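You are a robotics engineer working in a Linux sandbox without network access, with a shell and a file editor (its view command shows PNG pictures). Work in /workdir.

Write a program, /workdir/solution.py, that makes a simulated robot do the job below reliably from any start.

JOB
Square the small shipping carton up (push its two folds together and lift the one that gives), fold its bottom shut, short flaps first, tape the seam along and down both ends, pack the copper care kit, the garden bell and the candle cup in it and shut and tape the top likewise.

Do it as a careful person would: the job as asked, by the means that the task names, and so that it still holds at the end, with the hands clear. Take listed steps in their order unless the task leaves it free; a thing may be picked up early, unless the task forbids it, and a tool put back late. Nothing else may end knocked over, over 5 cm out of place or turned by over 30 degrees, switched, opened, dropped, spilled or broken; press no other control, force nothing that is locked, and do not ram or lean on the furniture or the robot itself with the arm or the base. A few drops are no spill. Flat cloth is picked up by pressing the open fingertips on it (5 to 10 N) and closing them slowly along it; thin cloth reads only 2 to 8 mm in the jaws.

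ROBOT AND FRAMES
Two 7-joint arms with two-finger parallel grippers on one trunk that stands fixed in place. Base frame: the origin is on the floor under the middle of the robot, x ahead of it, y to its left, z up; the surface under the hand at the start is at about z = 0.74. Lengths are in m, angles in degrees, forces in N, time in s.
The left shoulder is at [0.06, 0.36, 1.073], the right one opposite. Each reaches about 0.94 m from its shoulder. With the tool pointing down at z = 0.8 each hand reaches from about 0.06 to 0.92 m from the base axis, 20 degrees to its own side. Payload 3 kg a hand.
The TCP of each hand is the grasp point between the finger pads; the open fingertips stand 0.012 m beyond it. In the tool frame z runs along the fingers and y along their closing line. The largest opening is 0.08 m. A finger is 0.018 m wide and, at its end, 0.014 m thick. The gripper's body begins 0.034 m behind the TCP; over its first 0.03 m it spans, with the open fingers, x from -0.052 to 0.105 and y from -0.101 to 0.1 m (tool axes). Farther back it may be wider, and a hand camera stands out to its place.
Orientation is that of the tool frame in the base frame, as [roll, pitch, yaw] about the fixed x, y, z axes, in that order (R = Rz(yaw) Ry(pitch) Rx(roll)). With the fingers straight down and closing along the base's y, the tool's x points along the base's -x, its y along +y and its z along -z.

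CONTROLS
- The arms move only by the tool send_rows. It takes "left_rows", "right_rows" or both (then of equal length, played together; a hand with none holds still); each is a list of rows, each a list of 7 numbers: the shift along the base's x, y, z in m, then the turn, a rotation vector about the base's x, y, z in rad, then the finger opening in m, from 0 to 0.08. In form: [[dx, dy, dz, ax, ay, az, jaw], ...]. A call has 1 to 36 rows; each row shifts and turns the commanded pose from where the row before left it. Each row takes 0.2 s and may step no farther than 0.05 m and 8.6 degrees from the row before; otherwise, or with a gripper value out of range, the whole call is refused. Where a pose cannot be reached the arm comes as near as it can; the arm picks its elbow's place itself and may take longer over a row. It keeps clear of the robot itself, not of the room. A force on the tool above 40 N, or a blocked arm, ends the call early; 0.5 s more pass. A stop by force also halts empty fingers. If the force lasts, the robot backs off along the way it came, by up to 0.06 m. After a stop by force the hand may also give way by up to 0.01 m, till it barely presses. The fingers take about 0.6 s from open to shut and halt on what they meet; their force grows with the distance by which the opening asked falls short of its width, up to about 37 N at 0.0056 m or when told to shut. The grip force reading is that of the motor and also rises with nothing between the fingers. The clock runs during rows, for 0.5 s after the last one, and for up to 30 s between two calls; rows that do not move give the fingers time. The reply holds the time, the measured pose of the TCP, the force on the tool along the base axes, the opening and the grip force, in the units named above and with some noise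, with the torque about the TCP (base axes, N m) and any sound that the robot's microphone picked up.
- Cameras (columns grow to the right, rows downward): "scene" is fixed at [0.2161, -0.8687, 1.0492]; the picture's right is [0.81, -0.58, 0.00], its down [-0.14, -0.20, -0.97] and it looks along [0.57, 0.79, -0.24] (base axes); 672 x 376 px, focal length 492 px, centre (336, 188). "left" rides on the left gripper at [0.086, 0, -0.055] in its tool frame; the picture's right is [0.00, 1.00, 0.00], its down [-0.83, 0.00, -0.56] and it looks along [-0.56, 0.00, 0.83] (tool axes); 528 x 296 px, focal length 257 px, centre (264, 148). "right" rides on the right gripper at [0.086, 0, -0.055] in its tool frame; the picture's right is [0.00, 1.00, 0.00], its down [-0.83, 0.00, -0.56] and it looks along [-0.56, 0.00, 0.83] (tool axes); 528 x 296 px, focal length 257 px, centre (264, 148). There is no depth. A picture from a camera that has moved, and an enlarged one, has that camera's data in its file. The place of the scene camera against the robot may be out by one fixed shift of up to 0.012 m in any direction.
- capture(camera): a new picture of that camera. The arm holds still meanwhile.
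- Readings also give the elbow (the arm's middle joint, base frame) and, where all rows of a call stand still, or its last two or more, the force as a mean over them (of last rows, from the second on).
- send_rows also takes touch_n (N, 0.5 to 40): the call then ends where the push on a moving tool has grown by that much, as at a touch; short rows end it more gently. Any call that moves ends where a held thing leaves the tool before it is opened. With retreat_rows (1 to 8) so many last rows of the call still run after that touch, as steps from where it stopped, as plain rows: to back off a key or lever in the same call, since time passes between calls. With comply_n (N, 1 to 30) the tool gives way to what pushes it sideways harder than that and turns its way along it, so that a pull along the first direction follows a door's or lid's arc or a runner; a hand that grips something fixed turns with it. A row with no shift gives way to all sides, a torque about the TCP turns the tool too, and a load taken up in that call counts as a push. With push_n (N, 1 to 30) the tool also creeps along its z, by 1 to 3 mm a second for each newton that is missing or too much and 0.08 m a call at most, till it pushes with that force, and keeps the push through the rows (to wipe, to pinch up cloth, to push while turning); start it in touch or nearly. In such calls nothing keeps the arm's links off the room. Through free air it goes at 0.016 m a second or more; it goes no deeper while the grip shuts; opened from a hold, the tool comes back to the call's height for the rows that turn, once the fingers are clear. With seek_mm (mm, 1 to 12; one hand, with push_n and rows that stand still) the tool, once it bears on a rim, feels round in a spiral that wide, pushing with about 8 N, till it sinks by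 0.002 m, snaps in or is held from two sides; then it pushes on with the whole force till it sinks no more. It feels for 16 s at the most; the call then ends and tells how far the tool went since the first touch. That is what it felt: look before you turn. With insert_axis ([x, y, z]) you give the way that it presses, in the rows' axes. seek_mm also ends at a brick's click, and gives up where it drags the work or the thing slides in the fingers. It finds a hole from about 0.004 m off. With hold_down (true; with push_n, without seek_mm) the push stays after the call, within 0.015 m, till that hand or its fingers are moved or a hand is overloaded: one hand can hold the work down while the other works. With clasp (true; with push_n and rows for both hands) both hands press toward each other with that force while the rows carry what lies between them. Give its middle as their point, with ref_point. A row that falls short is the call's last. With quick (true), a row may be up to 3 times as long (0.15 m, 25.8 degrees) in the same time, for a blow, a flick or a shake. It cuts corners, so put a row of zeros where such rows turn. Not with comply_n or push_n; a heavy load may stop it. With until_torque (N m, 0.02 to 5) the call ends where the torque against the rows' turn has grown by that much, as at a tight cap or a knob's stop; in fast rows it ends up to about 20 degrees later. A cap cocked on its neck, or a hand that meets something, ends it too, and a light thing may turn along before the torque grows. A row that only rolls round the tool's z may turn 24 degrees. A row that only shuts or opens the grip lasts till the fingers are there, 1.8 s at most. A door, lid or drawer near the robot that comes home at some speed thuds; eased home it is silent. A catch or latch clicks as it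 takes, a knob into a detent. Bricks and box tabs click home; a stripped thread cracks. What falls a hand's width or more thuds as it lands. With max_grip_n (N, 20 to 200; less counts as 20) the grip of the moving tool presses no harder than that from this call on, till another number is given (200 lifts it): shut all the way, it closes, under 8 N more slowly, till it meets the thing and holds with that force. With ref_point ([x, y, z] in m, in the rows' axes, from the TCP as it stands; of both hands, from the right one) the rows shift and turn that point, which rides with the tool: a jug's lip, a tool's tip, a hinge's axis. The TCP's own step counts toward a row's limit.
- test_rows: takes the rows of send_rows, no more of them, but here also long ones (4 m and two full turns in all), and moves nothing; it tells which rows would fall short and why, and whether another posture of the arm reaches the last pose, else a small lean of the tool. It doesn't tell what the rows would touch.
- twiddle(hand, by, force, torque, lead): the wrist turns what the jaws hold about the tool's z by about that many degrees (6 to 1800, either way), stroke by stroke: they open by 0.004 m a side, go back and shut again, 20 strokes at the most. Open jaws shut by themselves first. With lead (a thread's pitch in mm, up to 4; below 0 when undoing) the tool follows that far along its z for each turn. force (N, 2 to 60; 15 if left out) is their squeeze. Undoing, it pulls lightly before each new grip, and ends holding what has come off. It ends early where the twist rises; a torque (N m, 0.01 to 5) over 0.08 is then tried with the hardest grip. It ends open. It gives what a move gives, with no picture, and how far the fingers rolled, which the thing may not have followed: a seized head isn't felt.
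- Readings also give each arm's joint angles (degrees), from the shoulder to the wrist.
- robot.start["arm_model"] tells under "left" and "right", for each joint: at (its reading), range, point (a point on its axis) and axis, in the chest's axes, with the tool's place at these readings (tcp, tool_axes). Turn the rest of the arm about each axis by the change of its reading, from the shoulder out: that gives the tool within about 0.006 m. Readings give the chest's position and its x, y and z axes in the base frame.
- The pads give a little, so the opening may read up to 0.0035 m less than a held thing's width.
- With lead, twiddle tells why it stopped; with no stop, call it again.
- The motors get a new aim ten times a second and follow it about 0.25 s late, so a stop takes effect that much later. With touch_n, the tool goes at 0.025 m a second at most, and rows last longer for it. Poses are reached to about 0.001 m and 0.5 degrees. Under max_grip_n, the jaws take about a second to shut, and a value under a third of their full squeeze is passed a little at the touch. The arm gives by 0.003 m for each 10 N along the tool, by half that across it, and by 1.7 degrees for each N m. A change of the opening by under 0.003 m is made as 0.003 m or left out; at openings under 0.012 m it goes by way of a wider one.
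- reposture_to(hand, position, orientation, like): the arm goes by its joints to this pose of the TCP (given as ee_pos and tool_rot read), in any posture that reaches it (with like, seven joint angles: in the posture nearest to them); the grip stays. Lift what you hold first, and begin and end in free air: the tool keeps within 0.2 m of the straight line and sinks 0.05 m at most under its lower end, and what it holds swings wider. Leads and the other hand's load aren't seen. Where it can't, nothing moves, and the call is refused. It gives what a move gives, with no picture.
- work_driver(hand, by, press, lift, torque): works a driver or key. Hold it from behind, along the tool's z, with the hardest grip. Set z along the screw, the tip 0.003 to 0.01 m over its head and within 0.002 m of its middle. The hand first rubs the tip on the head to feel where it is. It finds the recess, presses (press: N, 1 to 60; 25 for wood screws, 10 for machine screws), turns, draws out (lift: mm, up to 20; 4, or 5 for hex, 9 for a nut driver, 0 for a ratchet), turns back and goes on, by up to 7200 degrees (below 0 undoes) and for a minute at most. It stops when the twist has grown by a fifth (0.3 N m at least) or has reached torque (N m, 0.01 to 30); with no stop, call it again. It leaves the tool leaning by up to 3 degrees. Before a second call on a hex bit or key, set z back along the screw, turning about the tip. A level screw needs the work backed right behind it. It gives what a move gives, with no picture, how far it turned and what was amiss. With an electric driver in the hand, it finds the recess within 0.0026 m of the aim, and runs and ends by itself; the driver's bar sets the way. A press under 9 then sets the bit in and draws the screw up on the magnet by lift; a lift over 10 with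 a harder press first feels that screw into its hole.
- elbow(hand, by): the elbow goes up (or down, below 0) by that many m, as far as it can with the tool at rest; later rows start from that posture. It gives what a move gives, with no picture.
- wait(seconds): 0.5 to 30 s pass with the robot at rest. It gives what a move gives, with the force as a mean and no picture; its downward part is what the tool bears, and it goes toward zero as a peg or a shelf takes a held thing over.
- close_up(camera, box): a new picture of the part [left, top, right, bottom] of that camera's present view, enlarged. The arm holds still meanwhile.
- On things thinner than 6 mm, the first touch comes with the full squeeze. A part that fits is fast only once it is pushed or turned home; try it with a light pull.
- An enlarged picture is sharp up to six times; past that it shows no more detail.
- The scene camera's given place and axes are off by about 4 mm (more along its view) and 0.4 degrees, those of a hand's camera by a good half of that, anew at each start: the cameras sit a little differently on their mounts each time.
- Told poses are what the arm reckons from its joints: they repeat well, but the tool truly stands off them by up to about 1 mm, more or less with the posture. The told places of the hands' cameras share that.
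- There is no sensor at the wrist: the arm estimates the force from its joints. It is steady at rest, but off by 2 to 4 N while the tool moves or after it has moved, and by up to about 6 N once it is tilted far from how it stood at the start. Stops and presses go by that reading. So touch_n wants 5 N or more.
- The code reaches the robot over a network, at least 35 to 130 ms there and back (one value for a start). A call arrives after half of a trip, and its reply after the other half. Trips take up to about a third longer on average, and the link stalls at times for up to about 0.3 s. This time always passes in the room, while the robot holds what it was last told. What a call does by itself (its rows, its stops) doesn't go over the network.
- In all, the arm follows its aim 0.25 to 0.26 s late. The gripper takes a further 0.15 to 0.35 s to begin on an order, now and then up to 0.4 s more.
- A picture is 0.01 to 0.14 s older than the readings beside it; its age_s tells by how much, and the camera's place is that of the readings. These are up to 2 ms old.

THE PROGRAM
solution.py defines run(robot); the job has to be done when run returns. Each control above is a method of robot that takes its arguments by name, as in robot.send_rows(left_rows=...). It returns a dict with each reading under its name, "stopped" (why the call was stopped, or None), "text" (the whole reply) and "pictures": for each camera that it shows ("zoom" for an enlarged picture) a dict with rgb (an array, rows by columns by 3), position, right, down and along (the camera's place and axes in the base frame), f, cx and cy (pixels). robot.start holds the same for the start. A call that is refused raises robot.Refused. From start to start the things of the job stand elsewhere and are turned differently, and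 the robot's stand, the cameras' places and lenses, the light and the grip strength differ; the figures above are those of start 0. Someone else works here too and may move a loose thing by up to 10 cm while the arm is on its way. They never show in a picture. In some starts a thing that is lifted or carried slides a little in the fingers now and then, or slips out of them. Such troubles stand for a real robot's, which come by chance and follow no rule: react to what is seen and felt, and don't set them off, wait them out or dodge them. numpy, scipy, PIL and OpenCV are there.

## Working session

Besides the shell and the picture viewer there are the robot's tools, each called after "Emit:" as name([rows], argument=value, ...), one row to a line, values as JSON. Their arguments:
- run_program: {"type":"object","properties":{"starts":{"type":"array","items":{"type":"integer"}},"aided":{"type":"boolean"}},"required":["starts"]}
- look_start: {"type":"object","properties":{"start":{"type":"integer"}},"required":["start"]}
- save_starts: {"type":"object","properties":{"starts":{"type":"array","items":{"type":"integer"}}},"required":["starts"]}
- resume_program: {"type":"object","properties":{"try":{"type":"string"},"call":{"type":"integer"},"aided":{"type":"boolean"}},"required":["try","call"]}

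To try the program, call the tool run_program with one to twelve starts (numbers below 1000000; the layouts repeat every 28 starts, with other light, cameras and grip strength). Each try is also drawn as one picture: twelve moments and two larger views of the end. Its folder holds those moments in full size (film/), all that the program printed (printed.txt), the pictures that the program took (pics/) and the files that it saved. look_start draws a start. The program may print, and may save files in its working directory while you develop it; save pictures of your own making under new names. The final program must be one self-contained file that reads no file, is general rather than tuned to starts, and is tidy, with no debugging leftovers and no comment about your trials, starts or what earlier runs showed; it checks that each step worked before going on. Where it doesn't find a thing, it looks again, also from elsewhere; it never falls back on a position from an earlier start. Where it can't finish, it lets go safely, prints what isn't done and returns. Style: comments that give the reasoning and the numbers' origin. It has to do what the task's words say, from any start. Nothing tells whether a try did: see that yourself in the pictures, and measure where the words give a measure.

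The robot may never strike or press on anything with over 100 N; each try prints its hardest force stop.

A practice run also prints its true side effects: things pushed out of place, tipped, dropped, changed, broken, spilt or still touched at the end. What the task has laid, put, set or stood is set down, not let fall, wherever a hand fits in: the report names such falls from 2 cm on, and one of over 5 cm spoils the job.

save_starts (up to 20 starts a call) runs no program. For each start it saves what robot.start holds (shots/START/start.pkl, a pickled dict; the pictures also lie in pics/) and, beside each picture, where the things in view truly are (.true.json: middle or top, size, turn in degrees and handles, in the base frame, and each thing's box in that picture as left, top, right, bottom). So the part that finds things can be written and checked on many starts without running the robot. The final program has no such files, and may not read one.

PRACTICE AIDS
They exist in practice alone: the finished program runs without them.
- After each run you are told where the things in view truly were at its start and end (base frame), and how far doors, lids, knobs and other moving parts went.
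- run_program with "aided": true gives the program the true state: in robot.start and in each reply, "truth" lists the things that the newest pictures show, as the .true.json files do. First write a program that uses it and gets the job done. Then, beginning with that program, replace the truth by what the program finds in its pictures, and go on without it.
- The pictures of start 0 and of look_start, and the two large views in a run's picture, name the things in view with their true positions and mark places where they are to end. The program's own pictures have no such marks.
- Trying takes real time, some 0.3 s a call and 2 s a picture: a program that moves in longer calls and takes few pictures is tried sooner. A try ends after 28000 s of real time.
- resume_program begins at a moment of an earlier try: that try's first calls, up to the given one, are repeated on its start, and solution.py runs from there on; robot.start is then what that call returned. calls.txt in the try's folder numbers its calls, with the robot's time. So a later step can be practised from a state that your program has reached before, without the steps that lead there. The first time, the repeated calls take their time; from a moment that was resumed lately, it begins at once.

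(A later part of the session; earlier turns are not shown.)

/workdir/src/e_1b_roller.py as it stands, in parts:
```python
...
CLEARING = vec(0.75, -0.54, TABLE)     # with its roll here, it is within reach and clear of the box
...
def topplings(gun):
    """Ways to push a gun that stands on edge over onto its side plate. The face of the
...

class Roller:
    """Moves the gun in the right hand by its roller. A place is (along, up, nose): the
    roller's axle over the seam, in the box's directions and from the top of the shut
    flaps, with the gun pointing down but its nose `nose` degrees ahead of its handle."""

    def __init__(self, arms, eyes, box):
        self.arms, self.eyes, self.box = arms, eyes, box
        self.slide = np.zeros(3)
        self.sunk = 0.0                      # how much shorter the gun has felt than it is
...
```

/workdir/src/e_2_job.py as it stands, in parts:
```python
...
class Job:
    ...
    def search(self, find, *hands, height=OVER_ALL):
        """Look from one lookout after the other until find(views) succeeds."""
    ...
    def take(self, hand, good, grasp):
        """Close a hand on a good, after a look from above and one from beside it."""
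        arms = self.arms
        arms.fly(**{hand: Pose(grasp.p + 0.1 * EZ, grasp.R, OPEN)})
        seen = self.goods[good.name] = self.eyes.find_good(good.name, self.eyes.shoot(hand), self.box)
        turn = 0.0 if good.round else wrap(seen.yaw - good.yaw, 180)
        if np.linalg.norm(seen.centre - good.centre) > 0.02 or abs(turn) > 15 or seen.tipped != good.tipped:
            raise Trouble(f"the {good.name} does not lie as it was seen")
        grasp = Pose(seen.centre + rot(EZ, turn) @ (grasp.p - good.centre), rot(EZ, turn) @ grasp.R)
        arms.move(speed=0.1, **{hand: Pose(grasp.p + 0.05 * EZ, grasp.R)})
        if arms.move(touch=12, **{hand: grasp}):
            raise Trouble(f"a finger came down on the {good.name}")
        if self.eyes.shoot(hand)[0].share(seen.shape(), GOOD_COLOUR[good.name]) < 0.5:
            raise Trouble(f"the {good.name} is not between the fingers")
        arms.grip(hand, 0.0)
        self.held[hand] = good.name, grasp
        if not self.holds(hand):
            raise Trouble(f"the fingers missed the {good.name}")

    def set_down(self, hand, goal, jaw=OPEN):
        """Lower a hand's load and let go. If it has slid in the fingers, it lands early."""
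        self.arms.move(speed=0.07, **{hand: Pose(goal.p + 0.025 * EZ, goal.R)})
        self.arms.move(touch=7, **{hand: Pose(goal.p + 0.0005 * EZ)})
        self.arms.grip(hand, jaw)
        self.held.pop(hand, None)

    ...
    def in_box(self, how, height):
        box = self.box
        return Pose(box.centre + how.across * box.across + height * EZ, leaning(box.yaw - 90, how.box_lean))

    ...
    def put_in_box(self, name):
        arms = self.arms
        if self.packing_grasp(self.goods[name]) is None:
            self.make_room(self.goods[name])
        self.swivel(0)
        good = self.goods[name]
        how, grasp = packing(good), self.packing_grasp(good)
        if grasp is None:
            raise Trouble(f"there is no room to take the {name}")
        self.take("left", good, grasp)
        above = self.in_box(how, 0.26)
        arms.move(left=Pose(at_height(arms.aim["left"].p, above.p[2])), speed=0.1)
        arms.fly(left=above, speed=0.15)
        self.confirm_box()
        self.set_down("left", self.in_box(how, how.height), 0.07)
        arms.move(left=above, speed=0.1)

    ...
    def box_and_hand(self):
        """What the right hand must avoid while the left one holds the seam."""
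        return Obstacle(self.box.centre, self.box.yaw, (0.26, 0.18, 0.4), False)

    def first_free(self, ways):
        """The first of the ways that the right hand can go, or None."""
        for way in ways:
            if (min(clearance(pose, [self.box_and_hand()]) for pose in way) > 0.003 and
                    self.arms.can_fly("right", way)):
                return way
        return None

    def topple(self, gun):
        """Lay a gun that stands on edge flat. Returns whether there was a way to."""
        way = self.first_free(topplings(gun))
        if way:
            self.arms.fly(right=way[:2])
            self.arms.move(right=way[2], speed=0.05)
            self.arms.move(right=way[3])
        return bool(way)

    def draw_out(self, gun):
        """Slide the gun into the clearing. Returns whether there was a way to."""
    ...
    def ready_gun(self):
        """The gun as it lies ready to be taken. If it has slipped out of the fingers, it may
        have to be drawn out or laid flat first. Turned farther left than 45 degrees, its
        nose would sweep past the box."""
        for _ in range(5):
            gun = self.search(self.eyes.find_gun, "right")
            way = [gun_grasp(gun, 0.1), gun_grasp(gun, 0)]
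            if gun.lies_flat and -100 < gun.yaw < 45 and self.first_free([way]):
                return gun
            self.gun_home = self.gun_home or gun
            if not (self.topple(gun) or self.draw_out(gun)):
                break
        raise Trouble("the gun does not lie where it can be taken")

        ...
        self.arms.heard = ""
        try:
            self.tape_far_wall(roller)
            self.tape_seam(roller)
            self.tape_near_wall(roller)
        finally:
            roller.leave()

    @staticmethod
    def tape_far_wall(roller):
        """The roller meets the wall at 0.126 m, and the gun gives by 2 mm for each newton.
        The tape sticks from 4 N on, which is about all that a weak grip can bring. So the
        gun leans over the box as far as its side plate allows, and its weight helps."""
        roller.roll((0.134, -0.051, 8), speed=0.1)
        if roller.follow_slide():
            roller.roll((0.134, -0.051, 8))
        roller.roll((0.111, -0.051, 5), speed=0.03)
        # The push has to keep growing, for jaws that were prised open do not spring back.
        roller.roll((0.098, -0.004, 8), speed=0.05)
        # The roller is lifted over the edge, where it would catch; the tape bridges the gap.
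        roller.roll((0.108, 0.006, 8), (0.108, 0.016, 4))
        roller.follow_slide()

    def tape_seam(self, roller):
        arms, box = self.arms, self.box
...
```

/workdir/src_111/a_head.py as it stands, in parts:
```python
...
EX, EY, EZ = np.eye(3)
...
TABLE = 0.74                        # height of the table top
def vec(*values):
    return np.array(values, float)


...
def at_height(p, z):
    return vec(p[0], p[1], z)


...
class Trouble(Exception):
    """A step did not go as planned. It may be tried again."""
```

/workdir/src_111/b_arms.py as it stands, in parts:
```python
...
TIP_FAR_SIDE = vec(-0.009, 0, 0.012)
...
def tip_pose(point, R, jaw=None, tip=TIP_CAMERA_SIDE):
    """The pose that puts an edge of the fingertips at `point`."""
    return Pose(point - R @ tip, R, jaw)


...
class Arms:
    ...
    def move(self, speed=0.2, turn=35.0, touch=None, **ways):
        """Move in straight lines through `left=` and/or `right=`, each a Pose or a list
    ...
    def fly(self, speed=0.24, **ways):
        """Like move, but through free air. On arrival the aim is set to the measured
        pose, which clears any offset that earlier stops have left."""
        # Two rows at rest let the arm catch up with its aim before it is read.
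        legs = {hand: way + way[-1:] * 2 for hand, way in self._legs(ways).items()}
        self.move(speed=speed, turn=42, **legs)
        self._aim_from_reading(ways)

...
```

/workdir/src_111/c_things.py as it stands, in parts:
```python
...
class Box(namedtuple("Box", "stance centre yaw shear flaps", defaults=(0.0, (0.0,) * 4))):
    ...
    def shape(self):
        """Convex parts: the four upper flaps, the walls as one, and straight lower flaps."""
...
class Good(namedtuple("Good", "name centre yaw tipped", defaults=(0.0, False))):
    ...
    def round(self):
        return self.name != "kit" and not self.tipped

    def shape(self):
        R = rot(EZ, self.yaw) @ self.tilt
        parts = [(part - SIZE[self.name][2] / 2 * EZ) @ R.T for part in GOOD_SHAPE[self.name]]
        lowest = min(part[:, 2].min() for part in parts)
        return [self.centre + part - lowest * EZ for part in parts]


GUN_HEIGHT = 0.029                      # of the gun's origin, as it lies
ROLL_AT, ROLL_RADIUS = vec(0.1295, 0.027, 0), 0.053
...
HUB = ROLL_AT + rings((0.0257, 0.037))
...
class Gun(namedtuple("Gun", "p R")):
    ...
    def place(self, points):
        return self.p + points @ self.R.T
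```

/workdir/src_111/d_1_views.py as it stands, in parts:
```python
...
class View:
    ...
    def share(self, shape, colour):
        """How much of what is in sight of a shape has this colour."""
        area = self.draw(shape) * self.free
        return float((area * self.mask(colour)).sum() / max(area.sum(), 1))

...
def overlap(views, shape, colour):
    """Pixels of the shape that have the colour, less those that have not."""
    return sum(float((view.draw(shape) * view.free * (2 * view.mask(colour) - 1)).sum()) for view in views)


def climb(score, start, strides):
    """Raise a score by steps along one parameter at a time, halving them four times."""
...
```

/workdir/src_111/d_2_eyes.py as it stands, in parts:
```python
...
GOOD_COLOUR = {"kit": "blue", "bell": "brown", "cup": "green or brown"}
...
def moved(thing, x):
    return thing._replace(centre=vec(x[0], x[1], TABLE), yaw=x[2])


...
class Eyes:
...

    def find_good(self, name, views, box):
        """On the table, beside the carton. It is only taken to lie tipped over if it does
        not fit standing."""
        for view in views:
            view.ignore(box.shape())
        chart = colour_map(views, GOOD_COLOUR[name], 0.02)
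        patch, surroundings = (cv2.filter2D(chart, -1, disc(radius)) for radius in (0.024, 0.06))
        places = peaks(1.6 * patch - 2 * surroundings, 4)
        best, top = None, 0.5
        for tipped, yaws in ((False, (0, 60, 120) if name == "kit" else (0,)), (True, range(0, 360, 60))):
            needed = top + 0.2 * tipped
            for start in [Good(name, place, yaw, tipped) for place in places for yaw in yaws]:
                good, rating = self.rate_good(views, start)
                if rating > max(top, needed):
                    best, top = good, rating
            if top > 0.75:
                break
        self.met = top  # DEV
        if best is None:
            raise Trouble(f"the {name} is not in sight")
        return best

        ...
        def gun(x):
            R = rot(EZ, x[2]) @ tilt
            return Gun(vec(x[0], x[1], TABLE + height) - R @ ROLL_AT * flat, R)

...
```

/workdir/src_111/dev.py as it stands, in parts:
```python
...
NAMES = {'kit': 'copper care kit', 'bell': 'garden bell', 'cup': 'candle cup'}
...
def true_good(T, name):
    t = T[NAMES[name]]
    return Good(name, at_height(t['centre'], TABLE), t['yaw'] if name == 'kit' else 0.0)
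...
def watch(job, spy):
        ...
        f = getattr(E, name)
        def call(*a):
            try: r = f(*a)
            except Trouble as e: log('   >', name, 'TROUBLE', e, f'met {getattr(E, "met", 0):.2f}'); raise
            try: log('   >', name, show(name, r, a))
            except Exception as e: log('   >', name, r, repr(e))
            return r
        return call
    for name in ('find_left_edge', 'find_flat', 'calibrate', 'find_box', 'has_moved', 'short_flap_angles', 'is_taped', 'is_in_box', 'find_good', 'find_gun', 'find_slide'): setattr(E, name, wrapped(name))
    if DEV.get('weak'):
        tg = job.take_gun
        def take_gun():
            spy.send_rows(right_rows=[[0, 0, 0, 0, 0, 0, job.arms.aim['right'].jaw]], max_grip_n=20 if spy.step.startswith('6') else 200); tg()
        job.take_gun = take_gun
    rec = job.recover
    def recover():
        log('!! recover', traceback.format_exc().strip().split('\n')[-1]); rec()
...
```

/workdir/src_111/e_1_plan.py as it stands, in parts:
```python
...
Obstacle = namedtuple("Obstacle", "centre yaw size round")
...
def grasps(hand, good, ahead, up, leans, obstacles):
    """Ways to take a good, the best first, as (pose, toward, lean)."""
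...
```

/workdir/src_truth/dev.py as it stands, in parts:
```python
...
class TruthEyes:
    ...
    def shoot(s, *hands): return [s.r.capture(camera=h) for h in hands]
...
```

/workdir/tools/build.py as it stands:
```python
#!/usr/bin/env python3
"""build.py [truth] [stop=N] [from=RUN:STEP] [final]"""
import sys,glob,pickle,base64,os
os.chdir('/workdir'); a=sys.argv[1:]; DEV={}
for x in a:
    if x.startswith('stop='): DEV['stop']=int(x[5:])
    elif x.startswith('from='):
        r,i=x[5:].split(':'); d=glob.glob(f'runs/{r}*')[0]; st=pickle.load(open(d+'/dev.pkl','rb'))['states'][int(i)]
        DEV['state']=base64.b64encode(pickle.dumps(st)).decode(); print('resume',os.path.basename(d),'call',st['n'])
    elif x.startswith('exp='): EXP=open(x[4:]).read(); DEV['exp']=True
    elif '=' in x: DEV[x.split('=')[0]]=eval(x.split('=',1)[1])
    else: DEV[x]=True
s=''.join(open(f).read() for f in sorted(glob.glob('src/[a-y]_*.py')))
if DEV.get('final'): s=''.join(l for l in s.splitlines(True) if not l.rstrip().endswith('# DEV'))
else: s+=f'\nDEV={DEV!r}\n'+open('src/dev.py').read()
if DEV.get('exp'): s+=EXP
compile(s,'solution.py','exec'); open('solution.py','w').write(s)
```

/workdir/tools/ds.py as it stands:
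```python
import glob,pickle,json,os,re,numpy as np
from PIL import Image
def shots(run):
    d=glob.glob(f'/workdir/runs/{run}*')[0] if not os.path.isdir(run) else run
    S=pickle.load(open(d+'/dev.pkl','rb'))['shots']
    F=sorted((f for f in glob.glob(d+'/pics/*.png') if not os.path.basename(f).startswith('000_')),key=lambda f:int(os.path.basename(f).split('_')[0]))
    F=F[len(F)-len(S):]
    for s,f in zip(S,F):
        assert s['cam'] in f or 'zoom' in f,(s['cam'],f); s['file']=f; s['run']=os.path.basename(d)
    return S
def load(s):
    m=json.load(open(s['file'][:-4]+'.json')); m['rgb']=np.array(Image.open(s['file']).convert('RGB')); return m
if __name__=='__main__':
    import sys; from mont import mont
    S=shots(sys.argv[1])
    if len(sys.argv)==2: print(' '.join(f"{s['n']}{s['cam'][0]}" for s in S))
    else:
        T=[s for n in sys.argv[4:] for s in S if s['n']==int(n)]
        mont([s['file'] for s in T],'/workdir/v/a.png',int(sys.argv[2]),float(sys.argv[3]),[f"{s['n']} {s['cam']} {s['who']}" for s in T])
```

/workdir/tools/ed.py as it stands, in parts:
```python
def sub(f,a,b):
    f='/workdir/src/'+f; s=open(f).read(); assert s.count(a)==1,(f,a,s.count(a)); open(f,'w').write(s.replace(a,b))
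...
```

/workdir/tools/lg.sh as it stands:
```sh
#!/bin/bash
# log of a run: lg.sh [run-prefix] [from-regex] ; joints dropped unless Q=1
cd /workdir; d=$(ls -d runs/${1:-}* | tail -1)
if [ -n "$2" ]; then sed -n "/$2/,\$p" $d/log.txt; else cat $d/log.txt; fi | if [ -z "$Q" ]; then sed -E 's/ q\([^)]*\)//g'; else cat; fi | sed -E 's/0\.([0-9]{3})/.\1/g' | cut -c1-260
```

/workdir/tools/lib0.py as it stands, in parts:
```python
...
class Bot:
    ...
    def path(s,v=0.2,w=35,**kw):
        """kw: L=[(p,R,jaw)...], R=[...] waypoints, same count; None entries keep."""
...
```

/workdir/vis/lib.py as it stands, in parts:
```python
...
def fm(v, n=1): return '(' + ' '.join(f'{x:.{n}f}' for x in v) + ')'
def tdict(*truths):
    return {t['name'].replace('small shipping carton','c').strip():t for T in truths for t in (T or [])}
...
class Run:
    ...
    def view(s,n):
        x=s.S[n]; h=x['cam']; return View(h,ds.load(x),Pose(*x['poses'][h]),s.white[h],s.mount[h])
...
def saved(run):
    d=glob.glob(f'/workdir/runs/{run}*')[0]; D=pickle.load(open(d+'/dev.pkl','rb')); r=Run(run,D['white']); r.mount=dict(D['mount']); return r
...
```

View /workdir/v/a.png

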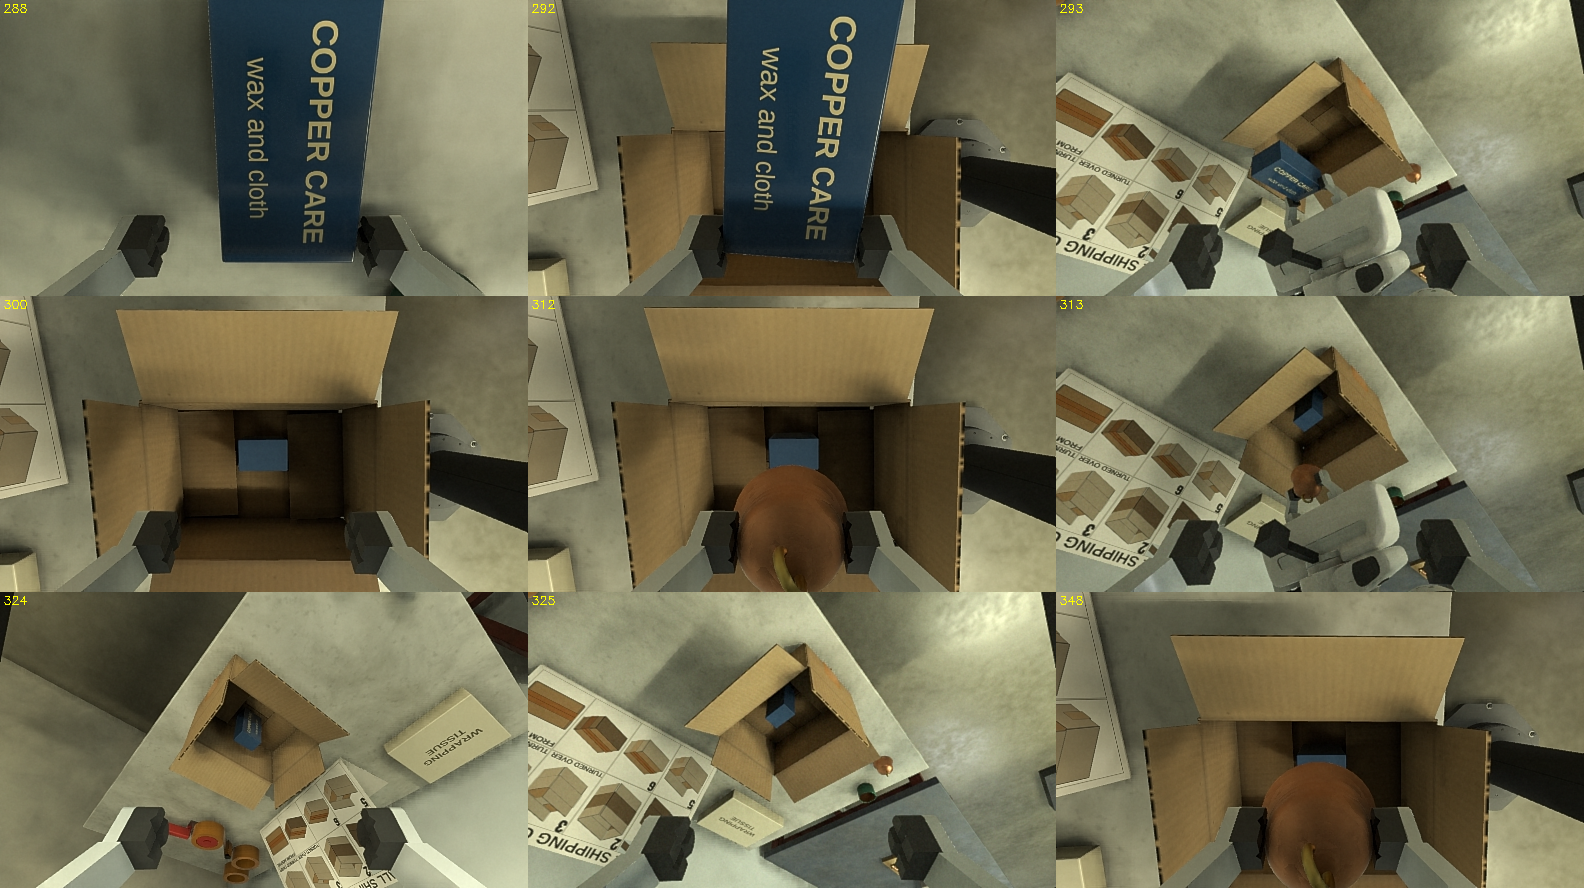

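```bash
cd /workdir && cat vis/lib.py; ls runs | sed 's/_start.*//' | uniq -c | awk '$1>=6' | tr '\n' ' '; python3 - <<'E'
import pickle
d=pickle.load(open('runs/111_start157/dev.pkl','rb'))
for s in d['shots']:
    if s['n'] in (246,249,253,260):
        print(s['n'],[ (t['centre'],t['yaw'],t['tilt']) for t in s['truth'] if 'kit' in t['name']])
E
```

```text
import sys,glob,json,os,pickle,time
sys.path.insert(0,'/workdir/tools'); os.chdir('/workdir')
import ds
from PIL import Image
SRC=''.join(open(f).read() for f in sorted(glob.glob('/workdir/src/[a-y]_*.py')))
exec(SRC)
np.set_printoptions(precision=4,suppress=True,linewidth=200)
_d=open('/workdir/src/dev.py').read()
exec(_d[_d.index("NAMES = "):_d.index("class TruthEyes")])
def fm(v, n=1): return '(' + ' '.join(f'{x:.{n}f}' for x in v) + ')'
def tdict(*truths):
    return {t['name'].replace('small shipping carton','c').strip():t for T in truths for t in (T or [])}
def loadpic(f):
    m=json.load(open(f[:-4]+'.json')); m['rgb']=np.array(Image.open(f).convert('RGB')); return m
def proj(m,P):
    d=np.atleast_2d(P)-np.array(m['position']); z=d@np.array(m['along'])
    return np.stack([m['cx']+m['f']*(d@np.array(m['right']))/z, m['cy']+m['f']*(d@np.array(m['down']))/z],1)
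def sheet(ims,out='v/a.png',cols=3,scale=1.0,labels=None):
    ims=[cv2.resize(i,None,fx=scale,fy=scale,interpolation=cv2.INTER_AREA if scale<1 else cv2.INTER_CUBIC) if scale!=1 else i.copy() for i in ims]
    h=max(i.shape[0] for i in ims); w=max(i.shape[1] for i in ims); R=(len(ims)+cols-1)//cols
    M=np.zeros((h*R,w*cols,3),np.uint8)
    for k,i in enumerate(ims):
        if i.ndim==2: i=np.dstack([i]*3)
        i=np.ascontiguousarray(i)
        if labels: cv2.putText(i,str(labels[k]),(3,12),0,0.4,(255,255,0),1)
        M[(k//cols)*h:(k//cols)*h+i.shape[0],(k%cols)*w:(k%cols)*w+i.shape[1]]=i
    Image.fromarray(M).save(out)
def white_of(m):
    rgb=m['rgb']+4.0; xs,ys=np.meshgrid(np.arange(0.6,0.87,0.01),np.arange(-0.6,0.26,0.01)); p=proj(m,np.column_stack([xs.ravel(),ys.ravel(),np.full(xs.size,0.74)])).astype(int)
    p=p[(p[:,0]>=0)&(p[:,0]<528)&(p[:,1]>=0)&(p[:,1]<210)]; c=rgb[p[:,1],p[:,0]]; c=c[np.log(c[:,0]/c[:,2])<0.5]
    return np.median(c/c[:,1:2],0)*np.median(c[:,1])
class Run:
    def __init__(s,run,white=None):
        s.S={x['n']:x for x in ds.shots(run)}; s.mount={h:np.zeros(6) for h in HANDS}
        s.white=white or {h:white_of(ds.load(next(x for x in s.S.values() if x['cam']==h))) for h in HANDS if any(x['cam']==h for x in s.S.values())}
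    def view(s,n):
        x=s.S[n]; h=x['cam']; return View(h,ds.load(x),Pose(*x['poses'][h]),s.white[h],s.mount[h])
    def views(s,*ns): return [s.view(n) for n in ns]
    def T(s,*ns): return tdict(*[s.S[n]['truth'] for n in ns])
def overlay(v,shapes,k=2,crop=None,wire=False):
    im=cv2.resize(v.picture['rgb'],None,fx=k,fy=k,interpolation=cv2.INTER_CUBIC)
    P=lambda p:(int(round(((p[0]+0.5)*k-0.5)*16)),int(round(((p[1]+0.5)*k-0.5)*16)))
    allp=[]
    for colour,shape in shapes.items():
        e,b,sp,n=v.outline(shape)
        if not len(sp): continue
        o=v.edges(sp,n,colour,2); allp.append(sp)
        for p,x in zip(sp,o): cv2.circle(im,P(p),12,(0,255,0) if abs(x)<1.5 else (255,0,255),-1,cv2.LINE_AA,4)
        if wire:
            for part in shape: cv2.polylines(im,[np.array([P(p) for p in cv2.convexHull(v.project(part).astype(np.float32))[:,0]])],True,(0,255,255),1,cv2.LINE_AA,4)
    if crop is None:
        for c in cv2.findContours((cv2.resize(v.free,None,fx=k,fy=k)<0.5).astype(np.uint8),cv2.RETR_LIST,cv2.CHAIN_APPROX_SIMPLE)[0]: cv2.polylines(im,[c],True,(0,0,255),1)
    else:
        allp=allp or [v.project(np.vstack(next(iter(shapes.values()))))]
        a=np.vstack(allp); c=(a.min(0)+a.max(0))/2*k; w,h=crop; x=int(np.clip(c[0]-w/2,0,im.shape[1]-w)); y=int(np.clip(c[1]-h/2,0,im.shape[0]-h)); im=im[y:y+h,x:x+w]
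    return im
def calibrated(run,src=None):
    r=Run(src or run); ns=[n for n,s in r.S.items() if 'calibrate' in s['who'] and s['cam']!='scene']; t=true_flat(r.T(*ns))
    x,q=fit(r.views(*ns),lambda x:{'brown':t._replace(centre=vec(x[0],x[1],TABLE),yaw=x[2]).shape()},[*t.centre[:2],t.yaw]+[0]*12,[0.02,0.02,5]+([0.005]*3+[0.002,0.002,0.003])*2,lambda x:{'left':x[3:9],'right':x[9:15]})
    R=Run(run,r.white); R.mount={'left':x[3:9],'right':x[9:15]}; return R
def saved(run):
    d=glob.glob(f'/workdir/runs/{run}*')[0]; D=pickle.load(open(d+'/dev.pkl','rb')); r=Run(run,D['white']); r.mount=dict(D['mount']); return r
class FakeArms:
    def __init__(s,x): s.x=x
    def pose(s,h): return Pose(*s.x['poses'][h])
def eyes_at(r,n):
    E=Eyes(None,FakeArms(r.S[n])); E.shoot=lambda *h:[r.view(n)]; E.mount=r.mount; return E
def blind_view(f,white,jaw=0.08,mount=np.zeros(6)):
    """a view and the tool pose from an unaided run's picture"""
    m=loadpic(f); A=np.array([m[k] for k in ('right','down','along')]); C=np.array([EY,np.cross(CAMERA_ALONG,EY),CAMERA_ALONG]); R=A.T@C
    pose=Pose(np.array(m['position'])-R@CAMERA_AT,R,jaw); return View(f[f.rindex('_')+1:-4],m,pose,white,mount),pose
     12 049      12 070      12 071      12 082      12 085      12 086      12 093      12 111 246 [([0.78, 0.229, 0.756], 90.0, 0)]
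249 [([0.771, 0.159, 0.756], 90.0, 0)]
253 [([0.67, -0.177, 0.996], 85.0, 12)]
260 [([0.672, -0.143, 0.789], 90.0, 90)]
```

```bash
cd /workdir && cat tools/ds.py; cat > vis/pregrip.py <<'E'
exec(open('/workdir/vis/lib.py').read())
import re
from multiprocessing import Pool
def work(d):
    out=[]
    run=os.path.basename(d)
    try:
        D=pickle.load(open(d+'/dev.pkl','rb')); r=saved(run+'*' if 0 else run)
    except Exception as e: return []
    S=list(r.S.values())
    for a,b in zip(S,S[1:]):
        if a['who'].startswith('take:') and b['who'].startswith('take:') and b['n']-a['n']==3 and a['truth'] and b['truth']:
            h=b['cam']; p=b['poses'][h][0]
            Ta,Tb=tdict(a['truth']),tdict(b['truth'])
            c=[(np.linalg.norm(vec(*Ta[v]['centre'])[:2]-p[:2]),k) for k,v in NAMES.items() if v in Ta]
            if not c: continue
            name=min(c)[1]; g=true_good(Ta,name)
            if Ta[NAMES[name]]['tilt']>20: continue
            v=r.view(b['n']); t=true_good(Tb,name) if NAMES[name] in Tb else None
            col=GOOD_COLOUR[name]
            sc=lambda x: overlap([v],moved(g,x).shape(),col)
            here=np.r_[g.centre[:2],g.yaw]; best=climb(sc,here,(0.016,0.016,0))
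            out.append((run,b['n'],name,None if t is None else np.linalg.norm(t.centre-g.centre)*1000,v.share(g.shape(),col),np.linalg.norm(best-here)*1000,(sc(best)-sc(here))/max(abs(sc(best)),1)))
    return out
if __name__=='__main__':
    ds_=[d for p in ('071','082','085','086','111') for d in sorted(glob.glob(f'runs/{p}_*'))]
    with Pool(8) as P: R=[x for o in P.map(work,ds_) for x in o]
    pickle.dump(R,open('v/pregrip.pkl','wb'))
    for name in NAMES:
        A=[x for x in R if x[2]==name]; ok=[x for x in A if x[3] is not None and x[3]<3]
        print(name,len(A),len(ok),'share min',min(x[4] for x in ok),'shift',np.percentile([x[5] for x in ok],[50,90,99,100]),'gain',np.percentile([x[6] for x in ok],[50,90,99,100]))
        for x in A:
            if x not in ok or x[5]>8: print('   ',x[:3],x[3] and round(x[3]),fm(x[4:],2))
E
nproc; time python3 vis/pregrip.py
```

```text
import glob,pickle,json,os,re,numpy as np
from PIL import Image
def shots(run):
    d=glob.glob(f'/workdir/runs/{run}*')[0] if not os.path.isdir(run) else run
    S=pickle.load(open(d+'/dev.pkl','rb'))['shots']
    F=sorted((f for f in glob.glob(d+'/pics/*.png') if not os.path.basename(f).startswith('000_')),key=lambda f:int(os.path.basename(f).split('_')[0]))
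    F=F[len(F)-len(S):]
    for s,f in zip(S,F):
        assert s['cam'] in f or 'zoom' in f,(s['cam'],f); s['file']=f; s['run']=os.path.basename(d)
    return S
def load(s):
    m=json.load(open(s['file'][:-4]+'.json')); m['rgb']=np.array(Image.open(s['file']).convert('RGB')); return m
if __name__=='__main__':
    import sys; from mont import mont
    S=shots(sys.argv[1])
    if len(sys.argv)==2: print(' '.join(f"{s['n']}{s['cam'][0]}" for s in S))
    else:
        T=[s for n in sys.argv[4:] for s in S if s['n']==int(n)]
        mont([s['file'] for s in T],'/workdir/v/a.png',int(sys.argv[2]),float(sys.argv[3]),[f"{s['n']} {s['cam']} {s['who']}" for s in T])
2
kit 87 84 share min 0.8105838298797607 shift [1.     1.4142 2.2361 2.2361] gain [0.0086 0.0289 0.0738 0.0758]
    ('082_start27', 44, 'kit') 73 (0.09 73.25 8.85)
    ('111_start140', 61, 'kit') 73 (0.12 73.82 6.38)
    ('111_start157', 249, 'kit') 71 (0.60 71.45 0.92)
bell 101 98 share min 0.8974724411964417 shift [1.    2.    3.063 5.099] gain [0.0199 0.0458 0.0718 0.109 ]
    ('071_start20', 211, 'bell') 79 (0.00 64.00 12729.00)
    ('085_start59', 15, 'bell') 98 (0.00 67.88 12252.00)
    ('111_start155', 72, 'bell') 90 (0.01 124.96 13758.84)
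cup 79 75 share min 0.9610751867294312 shift [1.     2.     3.0548 5.3852] gain [0.0065 0.0191 0.0565 0.1349]
    ('071_start24', 53, 'cup') 93 (0.00 57.69 11234.00)
    ('071_start27', 30, 'cup') 51 (0.06 48.47 1.60)
    ('085_start65', 29, 'cup') 83 (0.00 113.14 15043.00)
    ('085_start70', 29, 'cup') 73 (0.07 113.14 13055.00)
real	0m2.767s
user	0m4.742s
sys	0m0.489s
```

```bash
cd /workdir && grep -h "set_down:.*put_in_box" runs/{082,085,086,111}_*/log.txt | python3 -c "
import sys,re,collections,numpy as np
D=collections.defaultdict(list)
for l in sys.stdin:
    m=re.search(r'p\((\S+) (\S+) (\S+)\) F\((\S+) (\S+) (\S+)\) g(\S+)',l); v=list(map(float,m.groups()))
    D[(round(v[2],2))].append(v+['stopped' in l])
for k in sorted(D):
    A=np.array(D[k]); print(k,len(A),'z',A[:,2].min(),A[:,2].max(),'Fmax',np.abs(A[:,3:6]).max(0),'stops',A[:,7].sum())
"; cat tools/ed.py; tools/lg.sh 111_start141 | grep -B8 -A3 "passed its limit" | cut -c1-230
```

```text
0.79 24 z 0.792 0.794 Fmax [2. 6. 4.] stops 0.0
0.8 22 z 0.8 0.802 Fmax [2. 4. 2.] stops 0.0
0.81 4 z 0.815 0.815 Fmax [1. 3. 2.] stops 0.0
0.82 33 z 0.816 0.825 Fmax [2. 5. 4.] stops 1.0
0.83 8 z 0.826 0.828 Fmax [3. 2. 2.] stops 0.0
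0.84 11 z 0.839 0.841 Fmax [2. 4. 2.] stops 0.0
0.86 8 z 0.859 0.86 Fmax [2. 2. 6.] stops 8.0
def sub(f,a,b):
    f='/workdir/src/'+f; s=open(f).read(); assert s.count(a)==1,(f,a,s.count(a)); open(f,'w').write(s.replace(a,b))
A,B,C,V,E,P,R,J='a_head.py b_arms.py c_things.py d_1_views.py d_2_eyes.py e_1_plan.py e_1b_roller.py e_2_job.py'.split()
73 [115] calibrate:1591<square_up:1604 R p(.702 -.281 .988) F(-0 -1 -2) g80.0 
75 [118] rest:1299<calibrate:1593 R p(.536 -.271 1.201) F(0 -0 -1) g80.0 
76 [119] take_resting_posture:1307<rest:1301 R p(.536 -.272 1.201) F(0 -2 -2) g80.0 
   > calibrate lying (.6875 -.1774) yaw 89.7 shear -88.0 flaps (0 0 0 0) err (-0.5 -0.4) -0.3 mounts (1.1 5.3 -5.7 0.2 -0.9 2.5) (-3.7 -1.8 -3.4 -0.6 1.4 -5.9)
77 [122] push_folds:1625<square_up:1606 L p(.689 .033 .830) F(1 -1 -2) g49.9 R p(.686 -.388 .832) F(-0 -1 -1) g49.9 
   > has_moved False
80 [124] push_folds:1629<square_up:1606 L p(.689 .027 .760) F(3 -0 -2) g49.9 R p(.687 -.381 .768) F(0 -1 -1) g49.9 
81 [125] push_folds:1630<square_up:1606 L p(.689 .027 .754) F(2 0 0) g49.9 R p(.687 -.381 .761) F(-0 -2 1) g49.9 
82 [126] push_folds:1631<square_up:1606 L p(.689 .021 .754) F(-0 -1 2) g49.7 R p(.687 -.374 .761) F(0 -2 -2) g49.9 stopped in row 4 (left hand): the force on the tool passed its limit at 40 N (the readings are from after the stop)
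!! recover <run_path>.Trouble: stopped in row 4 (left hand): the force on the tool passed its limit at 40 N (the readings are from after the stop); the commanded pose is now the measured one
83 [130] back_off:1286<recover:1260 R p(.686 -.376 1.060) F(0 -1 -3) g49.9 
84 [134] back_off:1286<recover:1260 L p(.690 .024 1.058) F(2 -2 -3) g49.9 
85 [137] rest:1299<recover:1260 L p(.535 .072 1.200) F(1 1 -2) g79.8 grep: runs/086_*/log.txt: No such file or directory
```

```bash
cd /workdir && for f in runs/{049,070,071,082,085,111}_*/log.txt; do grep -H "left the tool" $f | grep -v "^.*!! recover" | sed -E 's/ q\([^)]*\)//; s/log.txt://; s/runs.//; s/stopped in (row [0-9]+).*/\1/' | cut -c1-150; done; for f in runs/{086,093}_*/printed.txt; do grep -H "left the tool" $f | cut -c1-120; done
```

```text
071_start18/269 [483] pack:1280 L p(0.841 0.186 0.944) F(0 1 -2) g0.0 heard: thud | row 10
071_start26/190 [325] take_gun:1599<seal:1559 R p(0.677 -0.697 0.861) F(-1 -1 -1) g0.0 row 8
082_start26/176 [301] come_beside:1043<tape:1767 R p(0.729 -0.347 1.097) F(-1 -1 -3) T(0.23 0.24 -0.50) g0.0/15 heard: thud | row 20
082_start35/351 [627] take_gun:1735<seal:1685 R p(0.749 -0.578 0.889) F(-1 -2 -1) T(0.14 -0.16 0.09) g0.0/21 row 10
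082_start43/62 [101] transfer:1336<<genexpr>:1362 L p(0.701 0.060 0.834) F(1 1 0) T(-0.17 0.03 -0.13) g31.7/0 row 5
082_start43/401 [699] take_gun:1735<seal:1685 R p(0.684 -0.666 0.822) F(0 1 -0) T(0.16 0.03 -0.06) g0.0/18 row 5
111_start140/31 [44] transfer:1464<<genexpr>:1491 L p(0.774 -0.059 0.824) F(1 1 -4) g0.0 row 5
111_start149/159 [279] take_gun:1935<seal:1837 R p(0.689 -0.563 0.820) F(-1 -0 -1) g0.0 row 4
111_start152/288 [525] put_in_box:1553<pack:1537 L p(0.598 0.285 0.845) F(1 0 -1) g0.0 row 4
111_start152/401 [711] come_beside:1158<tape:1965 R p(0.811 -0.239 0.983) F(3 -2 0) g0.0 row 9
111_start158/46 [76] transfer:1464<<genexpr>:1491 L p(0.645 0.031 0.820) F(-2 -1 2) g0.0 row 5
111_start158/419 [722] take_gun:1935<seal:1837 R p(0.677 -0.536 0.820) F(-0 -0 -1) g0.0 row 8
runs/086_start133/printed.txt:Trying to pack the care kit: stopped in row 16 (left hand): the held thing left the tool; 
runs/086_start133/printed.txt:Trying to pack the care kit: stopped in row 5 (left hand): the held thing left the tool; t
runs/086_start133/printed.txt:Trying to pack the care kit: stopped in row 5 (left hand): the held thing left the tool; t
runs/086_start134/printed.txt:Trying to move the goods aside: stopped in row 4 (left hand): the held thing left the tool
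runs/086_start138/printed.txt:Trying to move the goods aside: stopped in row 9 (left hand): the held thing left the tool
runs/093_start143/printed.txt:Trying to move the goods aside: stopped in row 5 (left hand): the held thing left the tool
runs/093_start143/printed.txt:Trying to move the goods aside: stopped in row 5 (left hand): the held thing left the tool
runs/093_start147/printed.txt:Trying to tape the bottom: stopped in row 4 (right hand): the held thing left the tool; th
runs/093_start147/printed.txt:Trying to tape the top: stopped in row 5 (right hand): the held thing left the tool; the c
runs/093_start147/printed.txt:Trying to tape the top: stopped in row 5 (right hand): the held thing left the tool; the c
runs/093_start149/printed.txt:Trying to tape the bottom: stopped in row 13 (right hand): the held thing left the tool; t
runs/093_start150/printed.txt:Trying to tape the bottom: stopped in row 5 (right hand): the held thing left the tool; th
runs/093_start150/printed.txt:Trying to pack the bell: stopped in row 5 (left hand): the held thing left the tool; the cgrep: runs/049_*/log.txt: No such file or directory
```

View /workdir/runs/111_start152/film.png

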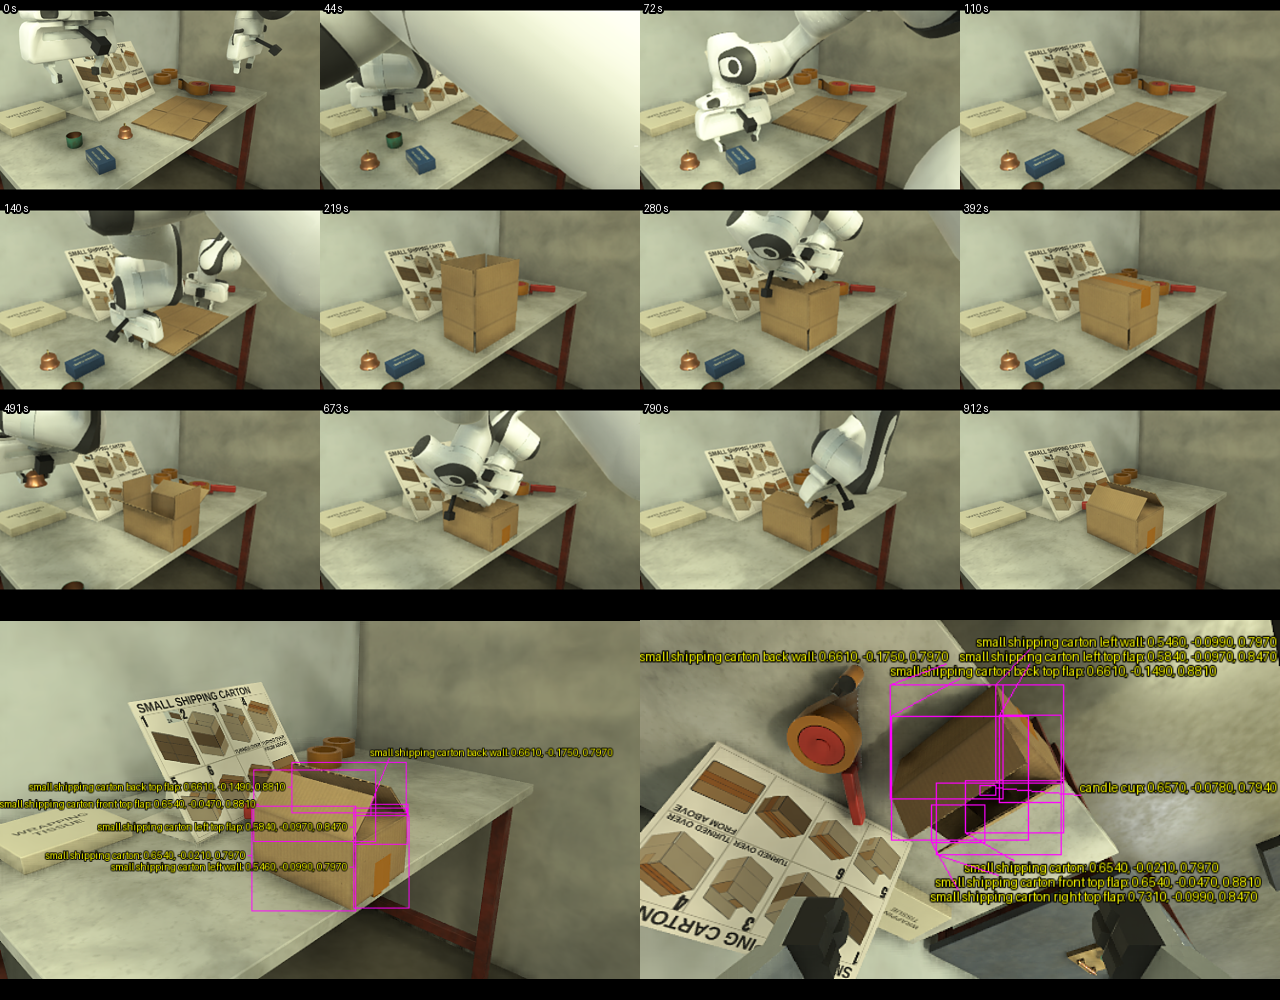

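```bash
cd /workdir && python3 - <<'E'
exec(open('tools/ed.py').read())
sub(E,'''    def find_good(self, name, views, box):''','''    @staticmethod
    def lies_there(view, good):
        """A close look is good to 5 mm. Shifted along its length, the kit would still
        cover much of its old place, so a better place is sought as well."""
        colour, here = GOOD_COLOUR[good.name], np.r_[good.centre[:2], good.yaw]
        best = climb(lambda x: overlap([view], moved(good, x).shape(), colour), here, (0.016, 0.016, 0))
        return view.share(good.shape(), colour) > 0.5 and np.linalg.norm(best - here) < 0.012

    def find_good(self, name, views, box):''')
sub(J,'''        if self.eyes.shoot(hand)[0].share(seen.shape(), GOOD_COLOUR[good.name]) < 0.5:''','''        if not self.eyes.lies_there(*self.eyes.shoot(hand), seen):''')
sub(J,'''        self.set_down("left", self.in_box(how, how.height), 0.07)
''','''        arms.move(left=self.in_box(how, how.height + 0.1), speed=0.07)
        if arms.move(left=self.in_box(how, how.height + 0.025), touch=20):
            raise Trouble(f"something in the box is in the {name}'s way")
        self.set_down("left", self.in_box(how, how.height), 0.07)
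''')
sub(R,'''class Roller:''','''def draggings(gun, box):
    """Ways to press on the hub of a lying gun and so drag it into the clearing, for when
    its handle is out of reach. Going 4 mm too deep gives about 15 N."""
    foot, top = at_height(gun.place(ROLL_AT), TABLE), GUN_HEIGHT + HUB[0, 2]
    if not gun.lies_flat or np.linalg.norm(foot - CLEARING) < 0.03:
        return []
    stations = (foot, 0.12), (foot, 0.015), (foot, -0.004), (CLEARING, -0.004), (CLEARING, 0.12)
    return [[tip_pose(p + (top + up) * EZ, grasp.R, 0.01, TIP_FAR_SIDE) for p, up in stations]
            for grasp, _, _ in grasps("right", Obstacle(foot, 0, None, True), 0, top, (0, 20, 40), [box])]


class Roller:''')
sub(J,'''    def topple(self, gun):
        """Lay a gun that stands on edge flat. Returns whether there was a way to."""
        way = self.first_free(topplings(gun))
        if way:
            self.arms.fly(right=way[:2])
            self.arms.move(right=way[2], speed=0.05)
            self.arms.move(right=way[3])
        return bool(way)
''','''    def nudge(self, ways):
        """Topple or drag the gun with the shut fingers. Returns whether there was a way to."""
        way = self.first_free(ways)
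        if way:
            self.arms.fly(right=way[:2])
            self.arms.move(right=way[2:-1], speed=0.05)
            self.arms.move(right=way[-1])
        return bool(way)
''')
sub(J,'''            if not (self.topple(gun) or self.draw_out(gun)):
''','''            if not (self.nudge(topplings(gun)) or self.draw_out(gun) or
                    self.nudge(draggings(gun, self.box_and_hand()))):
''')
sub('dev.py',"'is_in_box', 'find_good'","'is_in_box', 'lies_there', 'find_good'")
E
cat ex/t13.py; tools/lg.sh 111_start152 | grep -n "== 15"; sed -n 400,412p runs/111_start152/calls.txt
```

```text
def experiment(job, spy):
    spy.step = '6 tape'
    x, y, yaw = DEV['home']; job.gun_home = Gun(vec(x, y, TABLE + GUN_HEIGHT), rot(EZ, yaw))
    if job.box is None:
        job.box = Box(DEV.get('stance', 'inverted'), WORK, 0.0, 0.0, (95.0, 95.0, 60.0, 60.0)); job.left_edge = 0.4
        job.eyes.white = {h: vec(*w) for h, w in DEV['white'].items()}
    Job.recover(job); job.look_at_box()
    print(DEV.get('tidy') or job.attempt('seal', job.seal), job.attempt('tidy', job.tidy_gun))
352:== 15 tape the top (call 380)
400 707.8 s send_rows
401 710.6 s send_rows
402 712.4 s send_rows
403 714.2 s send_rows
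404 717.0 s send_rows
405 719.8 s send_rows
406 725.0 s send_rows
407 725.1 s capture
408 725.2 s capture
409 725.5 s capture
410 725.6 s capture
411 728.3 s send_rows
412 728.4 s capture
```

```bash
cd /workdir && python3 tools/build.py from=111_start152:15 exp=ex/t13.py "home=(0.723,-0.6621,28.2)" n=406
```

```text
resume 111_start152 call 380
```

Emit:
resume_program(try="111_start152", call=406, aided=true)

```text
start 152: the program ran to its end; ended at 934 s after 114 calls; force stops 0; side effects: none; picture: runs/112_start152/film.png
truly, at the start (base frame, m): small shipping carton middle [0.7, -0.209, 0.742], turned -81.0 degrees; copper care kit middle [0.676, 0.158, 0.756], turned 168.0 degrees; small shipping carton inside top [0.651, -0.217, 0.818], turned -81.0 degrees; garden bell middle [0.752, 0.0, 0.765], turned -21.0 degrees; candle cup middle [0.823, 0.151, 0.759], turned -133.0 degrees; small shipping carton front bottom flap middle [0.607, -0.224, 0.742], turned to 0.0 degrees (shut 90.0, open 0.0); small shipping carton back bottom flap middle [0.63, -0.372, 0.751], turned to 0.0 degrees (shut 90.0, open 0.0); small shipping carton left bottom flap middle [0.605, -0.188, 0.748], turned to 0.0 degrees (shut 90.0, open 0.0); small shipping carton right bottom flap middle [0.64, -0.406, 0.744], turned to -0.0 degrees (shut 90.0, open 0.0); small shipping carton back wall middle [0.723, -0.357, 0.751], turned to 178.0 degrees (shut 90.0, open 0.0); small shipping carton left wall middle [0.694, -0.174, 0.748], turned to 2.0 degrees (shut 90.0, open 0.0); small shipping carton left top flap middle [0.783, -0.16, 0.748], turned to 0.0 degrees (shut 90.0, open 0.0); small shipping carton front top flap middle [0.792, -0.194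, 0.742], turned to 0.0 degrees (shut 90.0, open 0.0); small shipping carton back top flap middle [0.816, -0.342, 0.751], turned to 0.0 degrees (shut 90.0, open 0.0)
truly, at the end (base frame, m): small shipping carton middle [0.657, -0.024, 0.797], turned 1.0 degrees; small shipping carton front top flap middle [0.658, -0.062, 0.853], turned to 90.4 degrees (shut 90.0, open 0.0); small shipping carton back top flap middle [0.667, -0.139, 0.853], turned to 90.2 degrees (shut 90.0, open 0.0); small shipping carton left top flap middle [0.589, -0.101, 0.847], turned to 93.5 degrees (shut 90.0, open 0.0); small shipping carton back wall middle [0.668, -0.177, 0.797], turned to 92.5 degrees (shut 90.0, open 0.0); small shipping carton left wall middle [0.551, -0.104, 0.797], turned to 87.5 degrees (shut 90.0, open 0.0)
truly, parts that move: small shipping carton front bottom flap turns from 90 (shut) to 0 (open) degrees: 0 at the start, 0 to 90.4 on the way, 90 at the end; small shipping carton back bottom flap turns from 90 (shut) to 0 (open) degrees: 0 at the start, -4.5 to 90.4 on the way, 90 at the end; small shipping carton left bottom flap turns from 90 (shut) to 0 (open) degrees: 0 at the start, 0 to 158.6 on the way, 90.7 at the end; small shipping carton right bottom flap turns from 90 (shut) to 0 (open) degrees: -0 at the start, -0 to 159.7 on the way, 91.2 at the end; small shipping carton back wall turns from 90 (shut) to 0 (open) degrees: 178 at the start, 49.7 to 178 on the way, 92.5 at the end; small shipping carton left wall turns from 90 (shut) to 0 (open) degrees: 2 at the start, 2 to 130.3 on the way, 87.5 at the end; small shipping carton left top flap turns from 90 (shut) to 0 (open) degrees: 0 at the start, 0 to 157.8 on the way, 93.5 at the end;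 small shipping carton front top flap turns from 90 (shut) to 0 (open) degrees: 0 at the start, -118.7 to 90.4 on the way, 90.4 at the end
Trying to seal: stopped in row 14 (right hand): the held thing left the tool; the commanded pose is now the measured one
True True
ok 16 calls 520
```

```bash
cd /workdir && tools/lg.sh 112_start152 | grep -E "gun|nudge|draw|!!" | cut -c1-200 | head -60
```

```text
422 [742] ready_gun:1932<take_gun:1944 R p(.618 -.481 1.165) F(-0 -0 -1) g80.0 
   > find_gun (.8904 -.1869) -140.6 met 0.91 err (-1.4 -1.2 0.0) 0.4
425 [748] nudge:1908<ready_gun:1938 R p(.810 -.293 .824) F(-2 -0 -1) g10.1 
426 [754] nudge:1909<ready_gun:1938 R p(.756 -.540 .813) F(-1 4 11) g9.7 
427 [755] nudge:1910<ready_gun:1938 R p(.753 -.542 .928) F(-2 -1 -2) g10.1 
428 [761] ready_gun:1932<take_gun:1944 R p(.619 -.479 1.164) F(-1 -1 -0) g80.0 
   > find_gun (.8343 -.4322) -139.7 met 0.95 err (-0.5 -0.5 0.0) 0.3
431 [764] draw_out:1918<ready_gun:1937 R p(.811 -.451 .808) F(-1 -0 -1) g80.0 
432 [766] draw_out:1919<ready_gun:1937 R p(.812 -.452 .769) F(-1 -1 -1) g80.0 
433 [768] draw_out:1921<ready_gun:1937 R p(.812 -.451 .770) F(-1 1 0) g21.8 
434 [775] draw_out:1922<ready_gun:1937 R p(.650 -.567 .770) F(-1 1 2) g21.8 
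435 [777] draw_out:1923<ready_gun:1937 R p(.651 -.567 .769) F(-1 -0 -1) g80.0 
436 [778] draw_out:1924<ready_gun:1937 R p(.650 -.567 .919) F(-1 0 -1) g80.0 
437 [784] ready_gun:1932<take_gun:1944 R p(.619 -.480 1.166) F(0 -1 -2) g80.0 
   > find_gun (.6207 -.5667) 0.4 met 0.93 err (0.7 0.7 0.0) 0.4
440 [787] take_gun:1944<seal:1859 R p(.683 -.567 .869) F(-1 0 -1) g49.9 
   > find_gun (.6201 -.5659) 0.1 met 0.86 err (0.1 1.2 0.0) 0.1
442 [789] take_gun:1948<seal:1859 R p(.682 -.566 .809) F(-2 -1 -1) g49.9 
443 [791] take_gun:1949<seal:1859 R p(.681 -.566 .769) F(-1 1 1) g49.9 
444 [793] take_gun:1951<seal:1859 R p(.681 -.566 .768) F(-1 1 0) g21.8 
446 [795] take_gun:1957<seal:1859 R p(.682 -.566 .819) F(1 -0 -6) g21.8 
447 [799] take_gun:1958<seal:1859 R p(.672 -.521 .923) F(0 -2 -0) g0.0 stopped in row 14 (right hand): the held thing left the tool; the commanded pose is now the measured one
!! recover <run_path>.Trouble: stopped in row 14 (right hand): the held thing left the tool; the commanded pose is now the measured one
466 [828] ready_gun:1932<take_gun:1944 R p(.619 -.480 1.165) F(-0 0 -2) g80.0 
   > find_gun (.5858 -.4502) -62.0 met 0.91 err (0.8 0.8 0.0) -0.0
469 [831] take_gun:1944<seal:1859 R p(.615 -.504 .869) F(-0 0 -1) g49.9 
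   > find_gun (.5852 -.4502) -62.0 met 0.85 err (0.2 0.8 0.0) -0.0
471 [832] take_gun:1948<seal:1859 R p(.615 -.505 .810) F(-2 0 -2) g49.9 
472 [834] take_gun:1949<seal:1859 R p(.614 -.505 .768) F(-2 -1 -1) g49.9 
473 [836] take_gun:1951<seal:1859 R p(.614 -.505 .769) F(-2 -0 -1) g21.8 
475 [838] take_gun:1957<seal:1859 R p(.614 -.505 .818) F(-1 0 -6) g21.8 
476 [842] take_gun:1958<seal:1859 R p(.670 -.520 .977) F(3 -0 -3) g21.8 
503 [902] put_gun_back:1967<seal:1861 R p(.778 -.631 .819) F(-1 -2 -4) g21.8 
504 [903] set_down:1469<put_gun_back:1968 R p(.779 -.632 .794) F(-1 -2 -4) g21.8 
505 [904] set_down:1470<put_gun_back:1968 R p(.779 -.632 .770) F(-1 -1 -2) g21.8 
506 [906] set_down:1471<put_gun_back:1968 R p(.779 -.632 .770) F(-1 -1 0) g49.9 
507 [907] put_gun_back:1969<seal:1861 R p(.779 -.632 .920) F(-0 -1 -2) g49.9 
508 [910] put_gun_back:1970<seal:1861 R p(.620 -.479 1.165) F(-0 -1 -0) g80.0 
   > find_gun (.7290 -.6598) 28.6 met 0.95 err (0.7 1.8 0.0) 0.6
```

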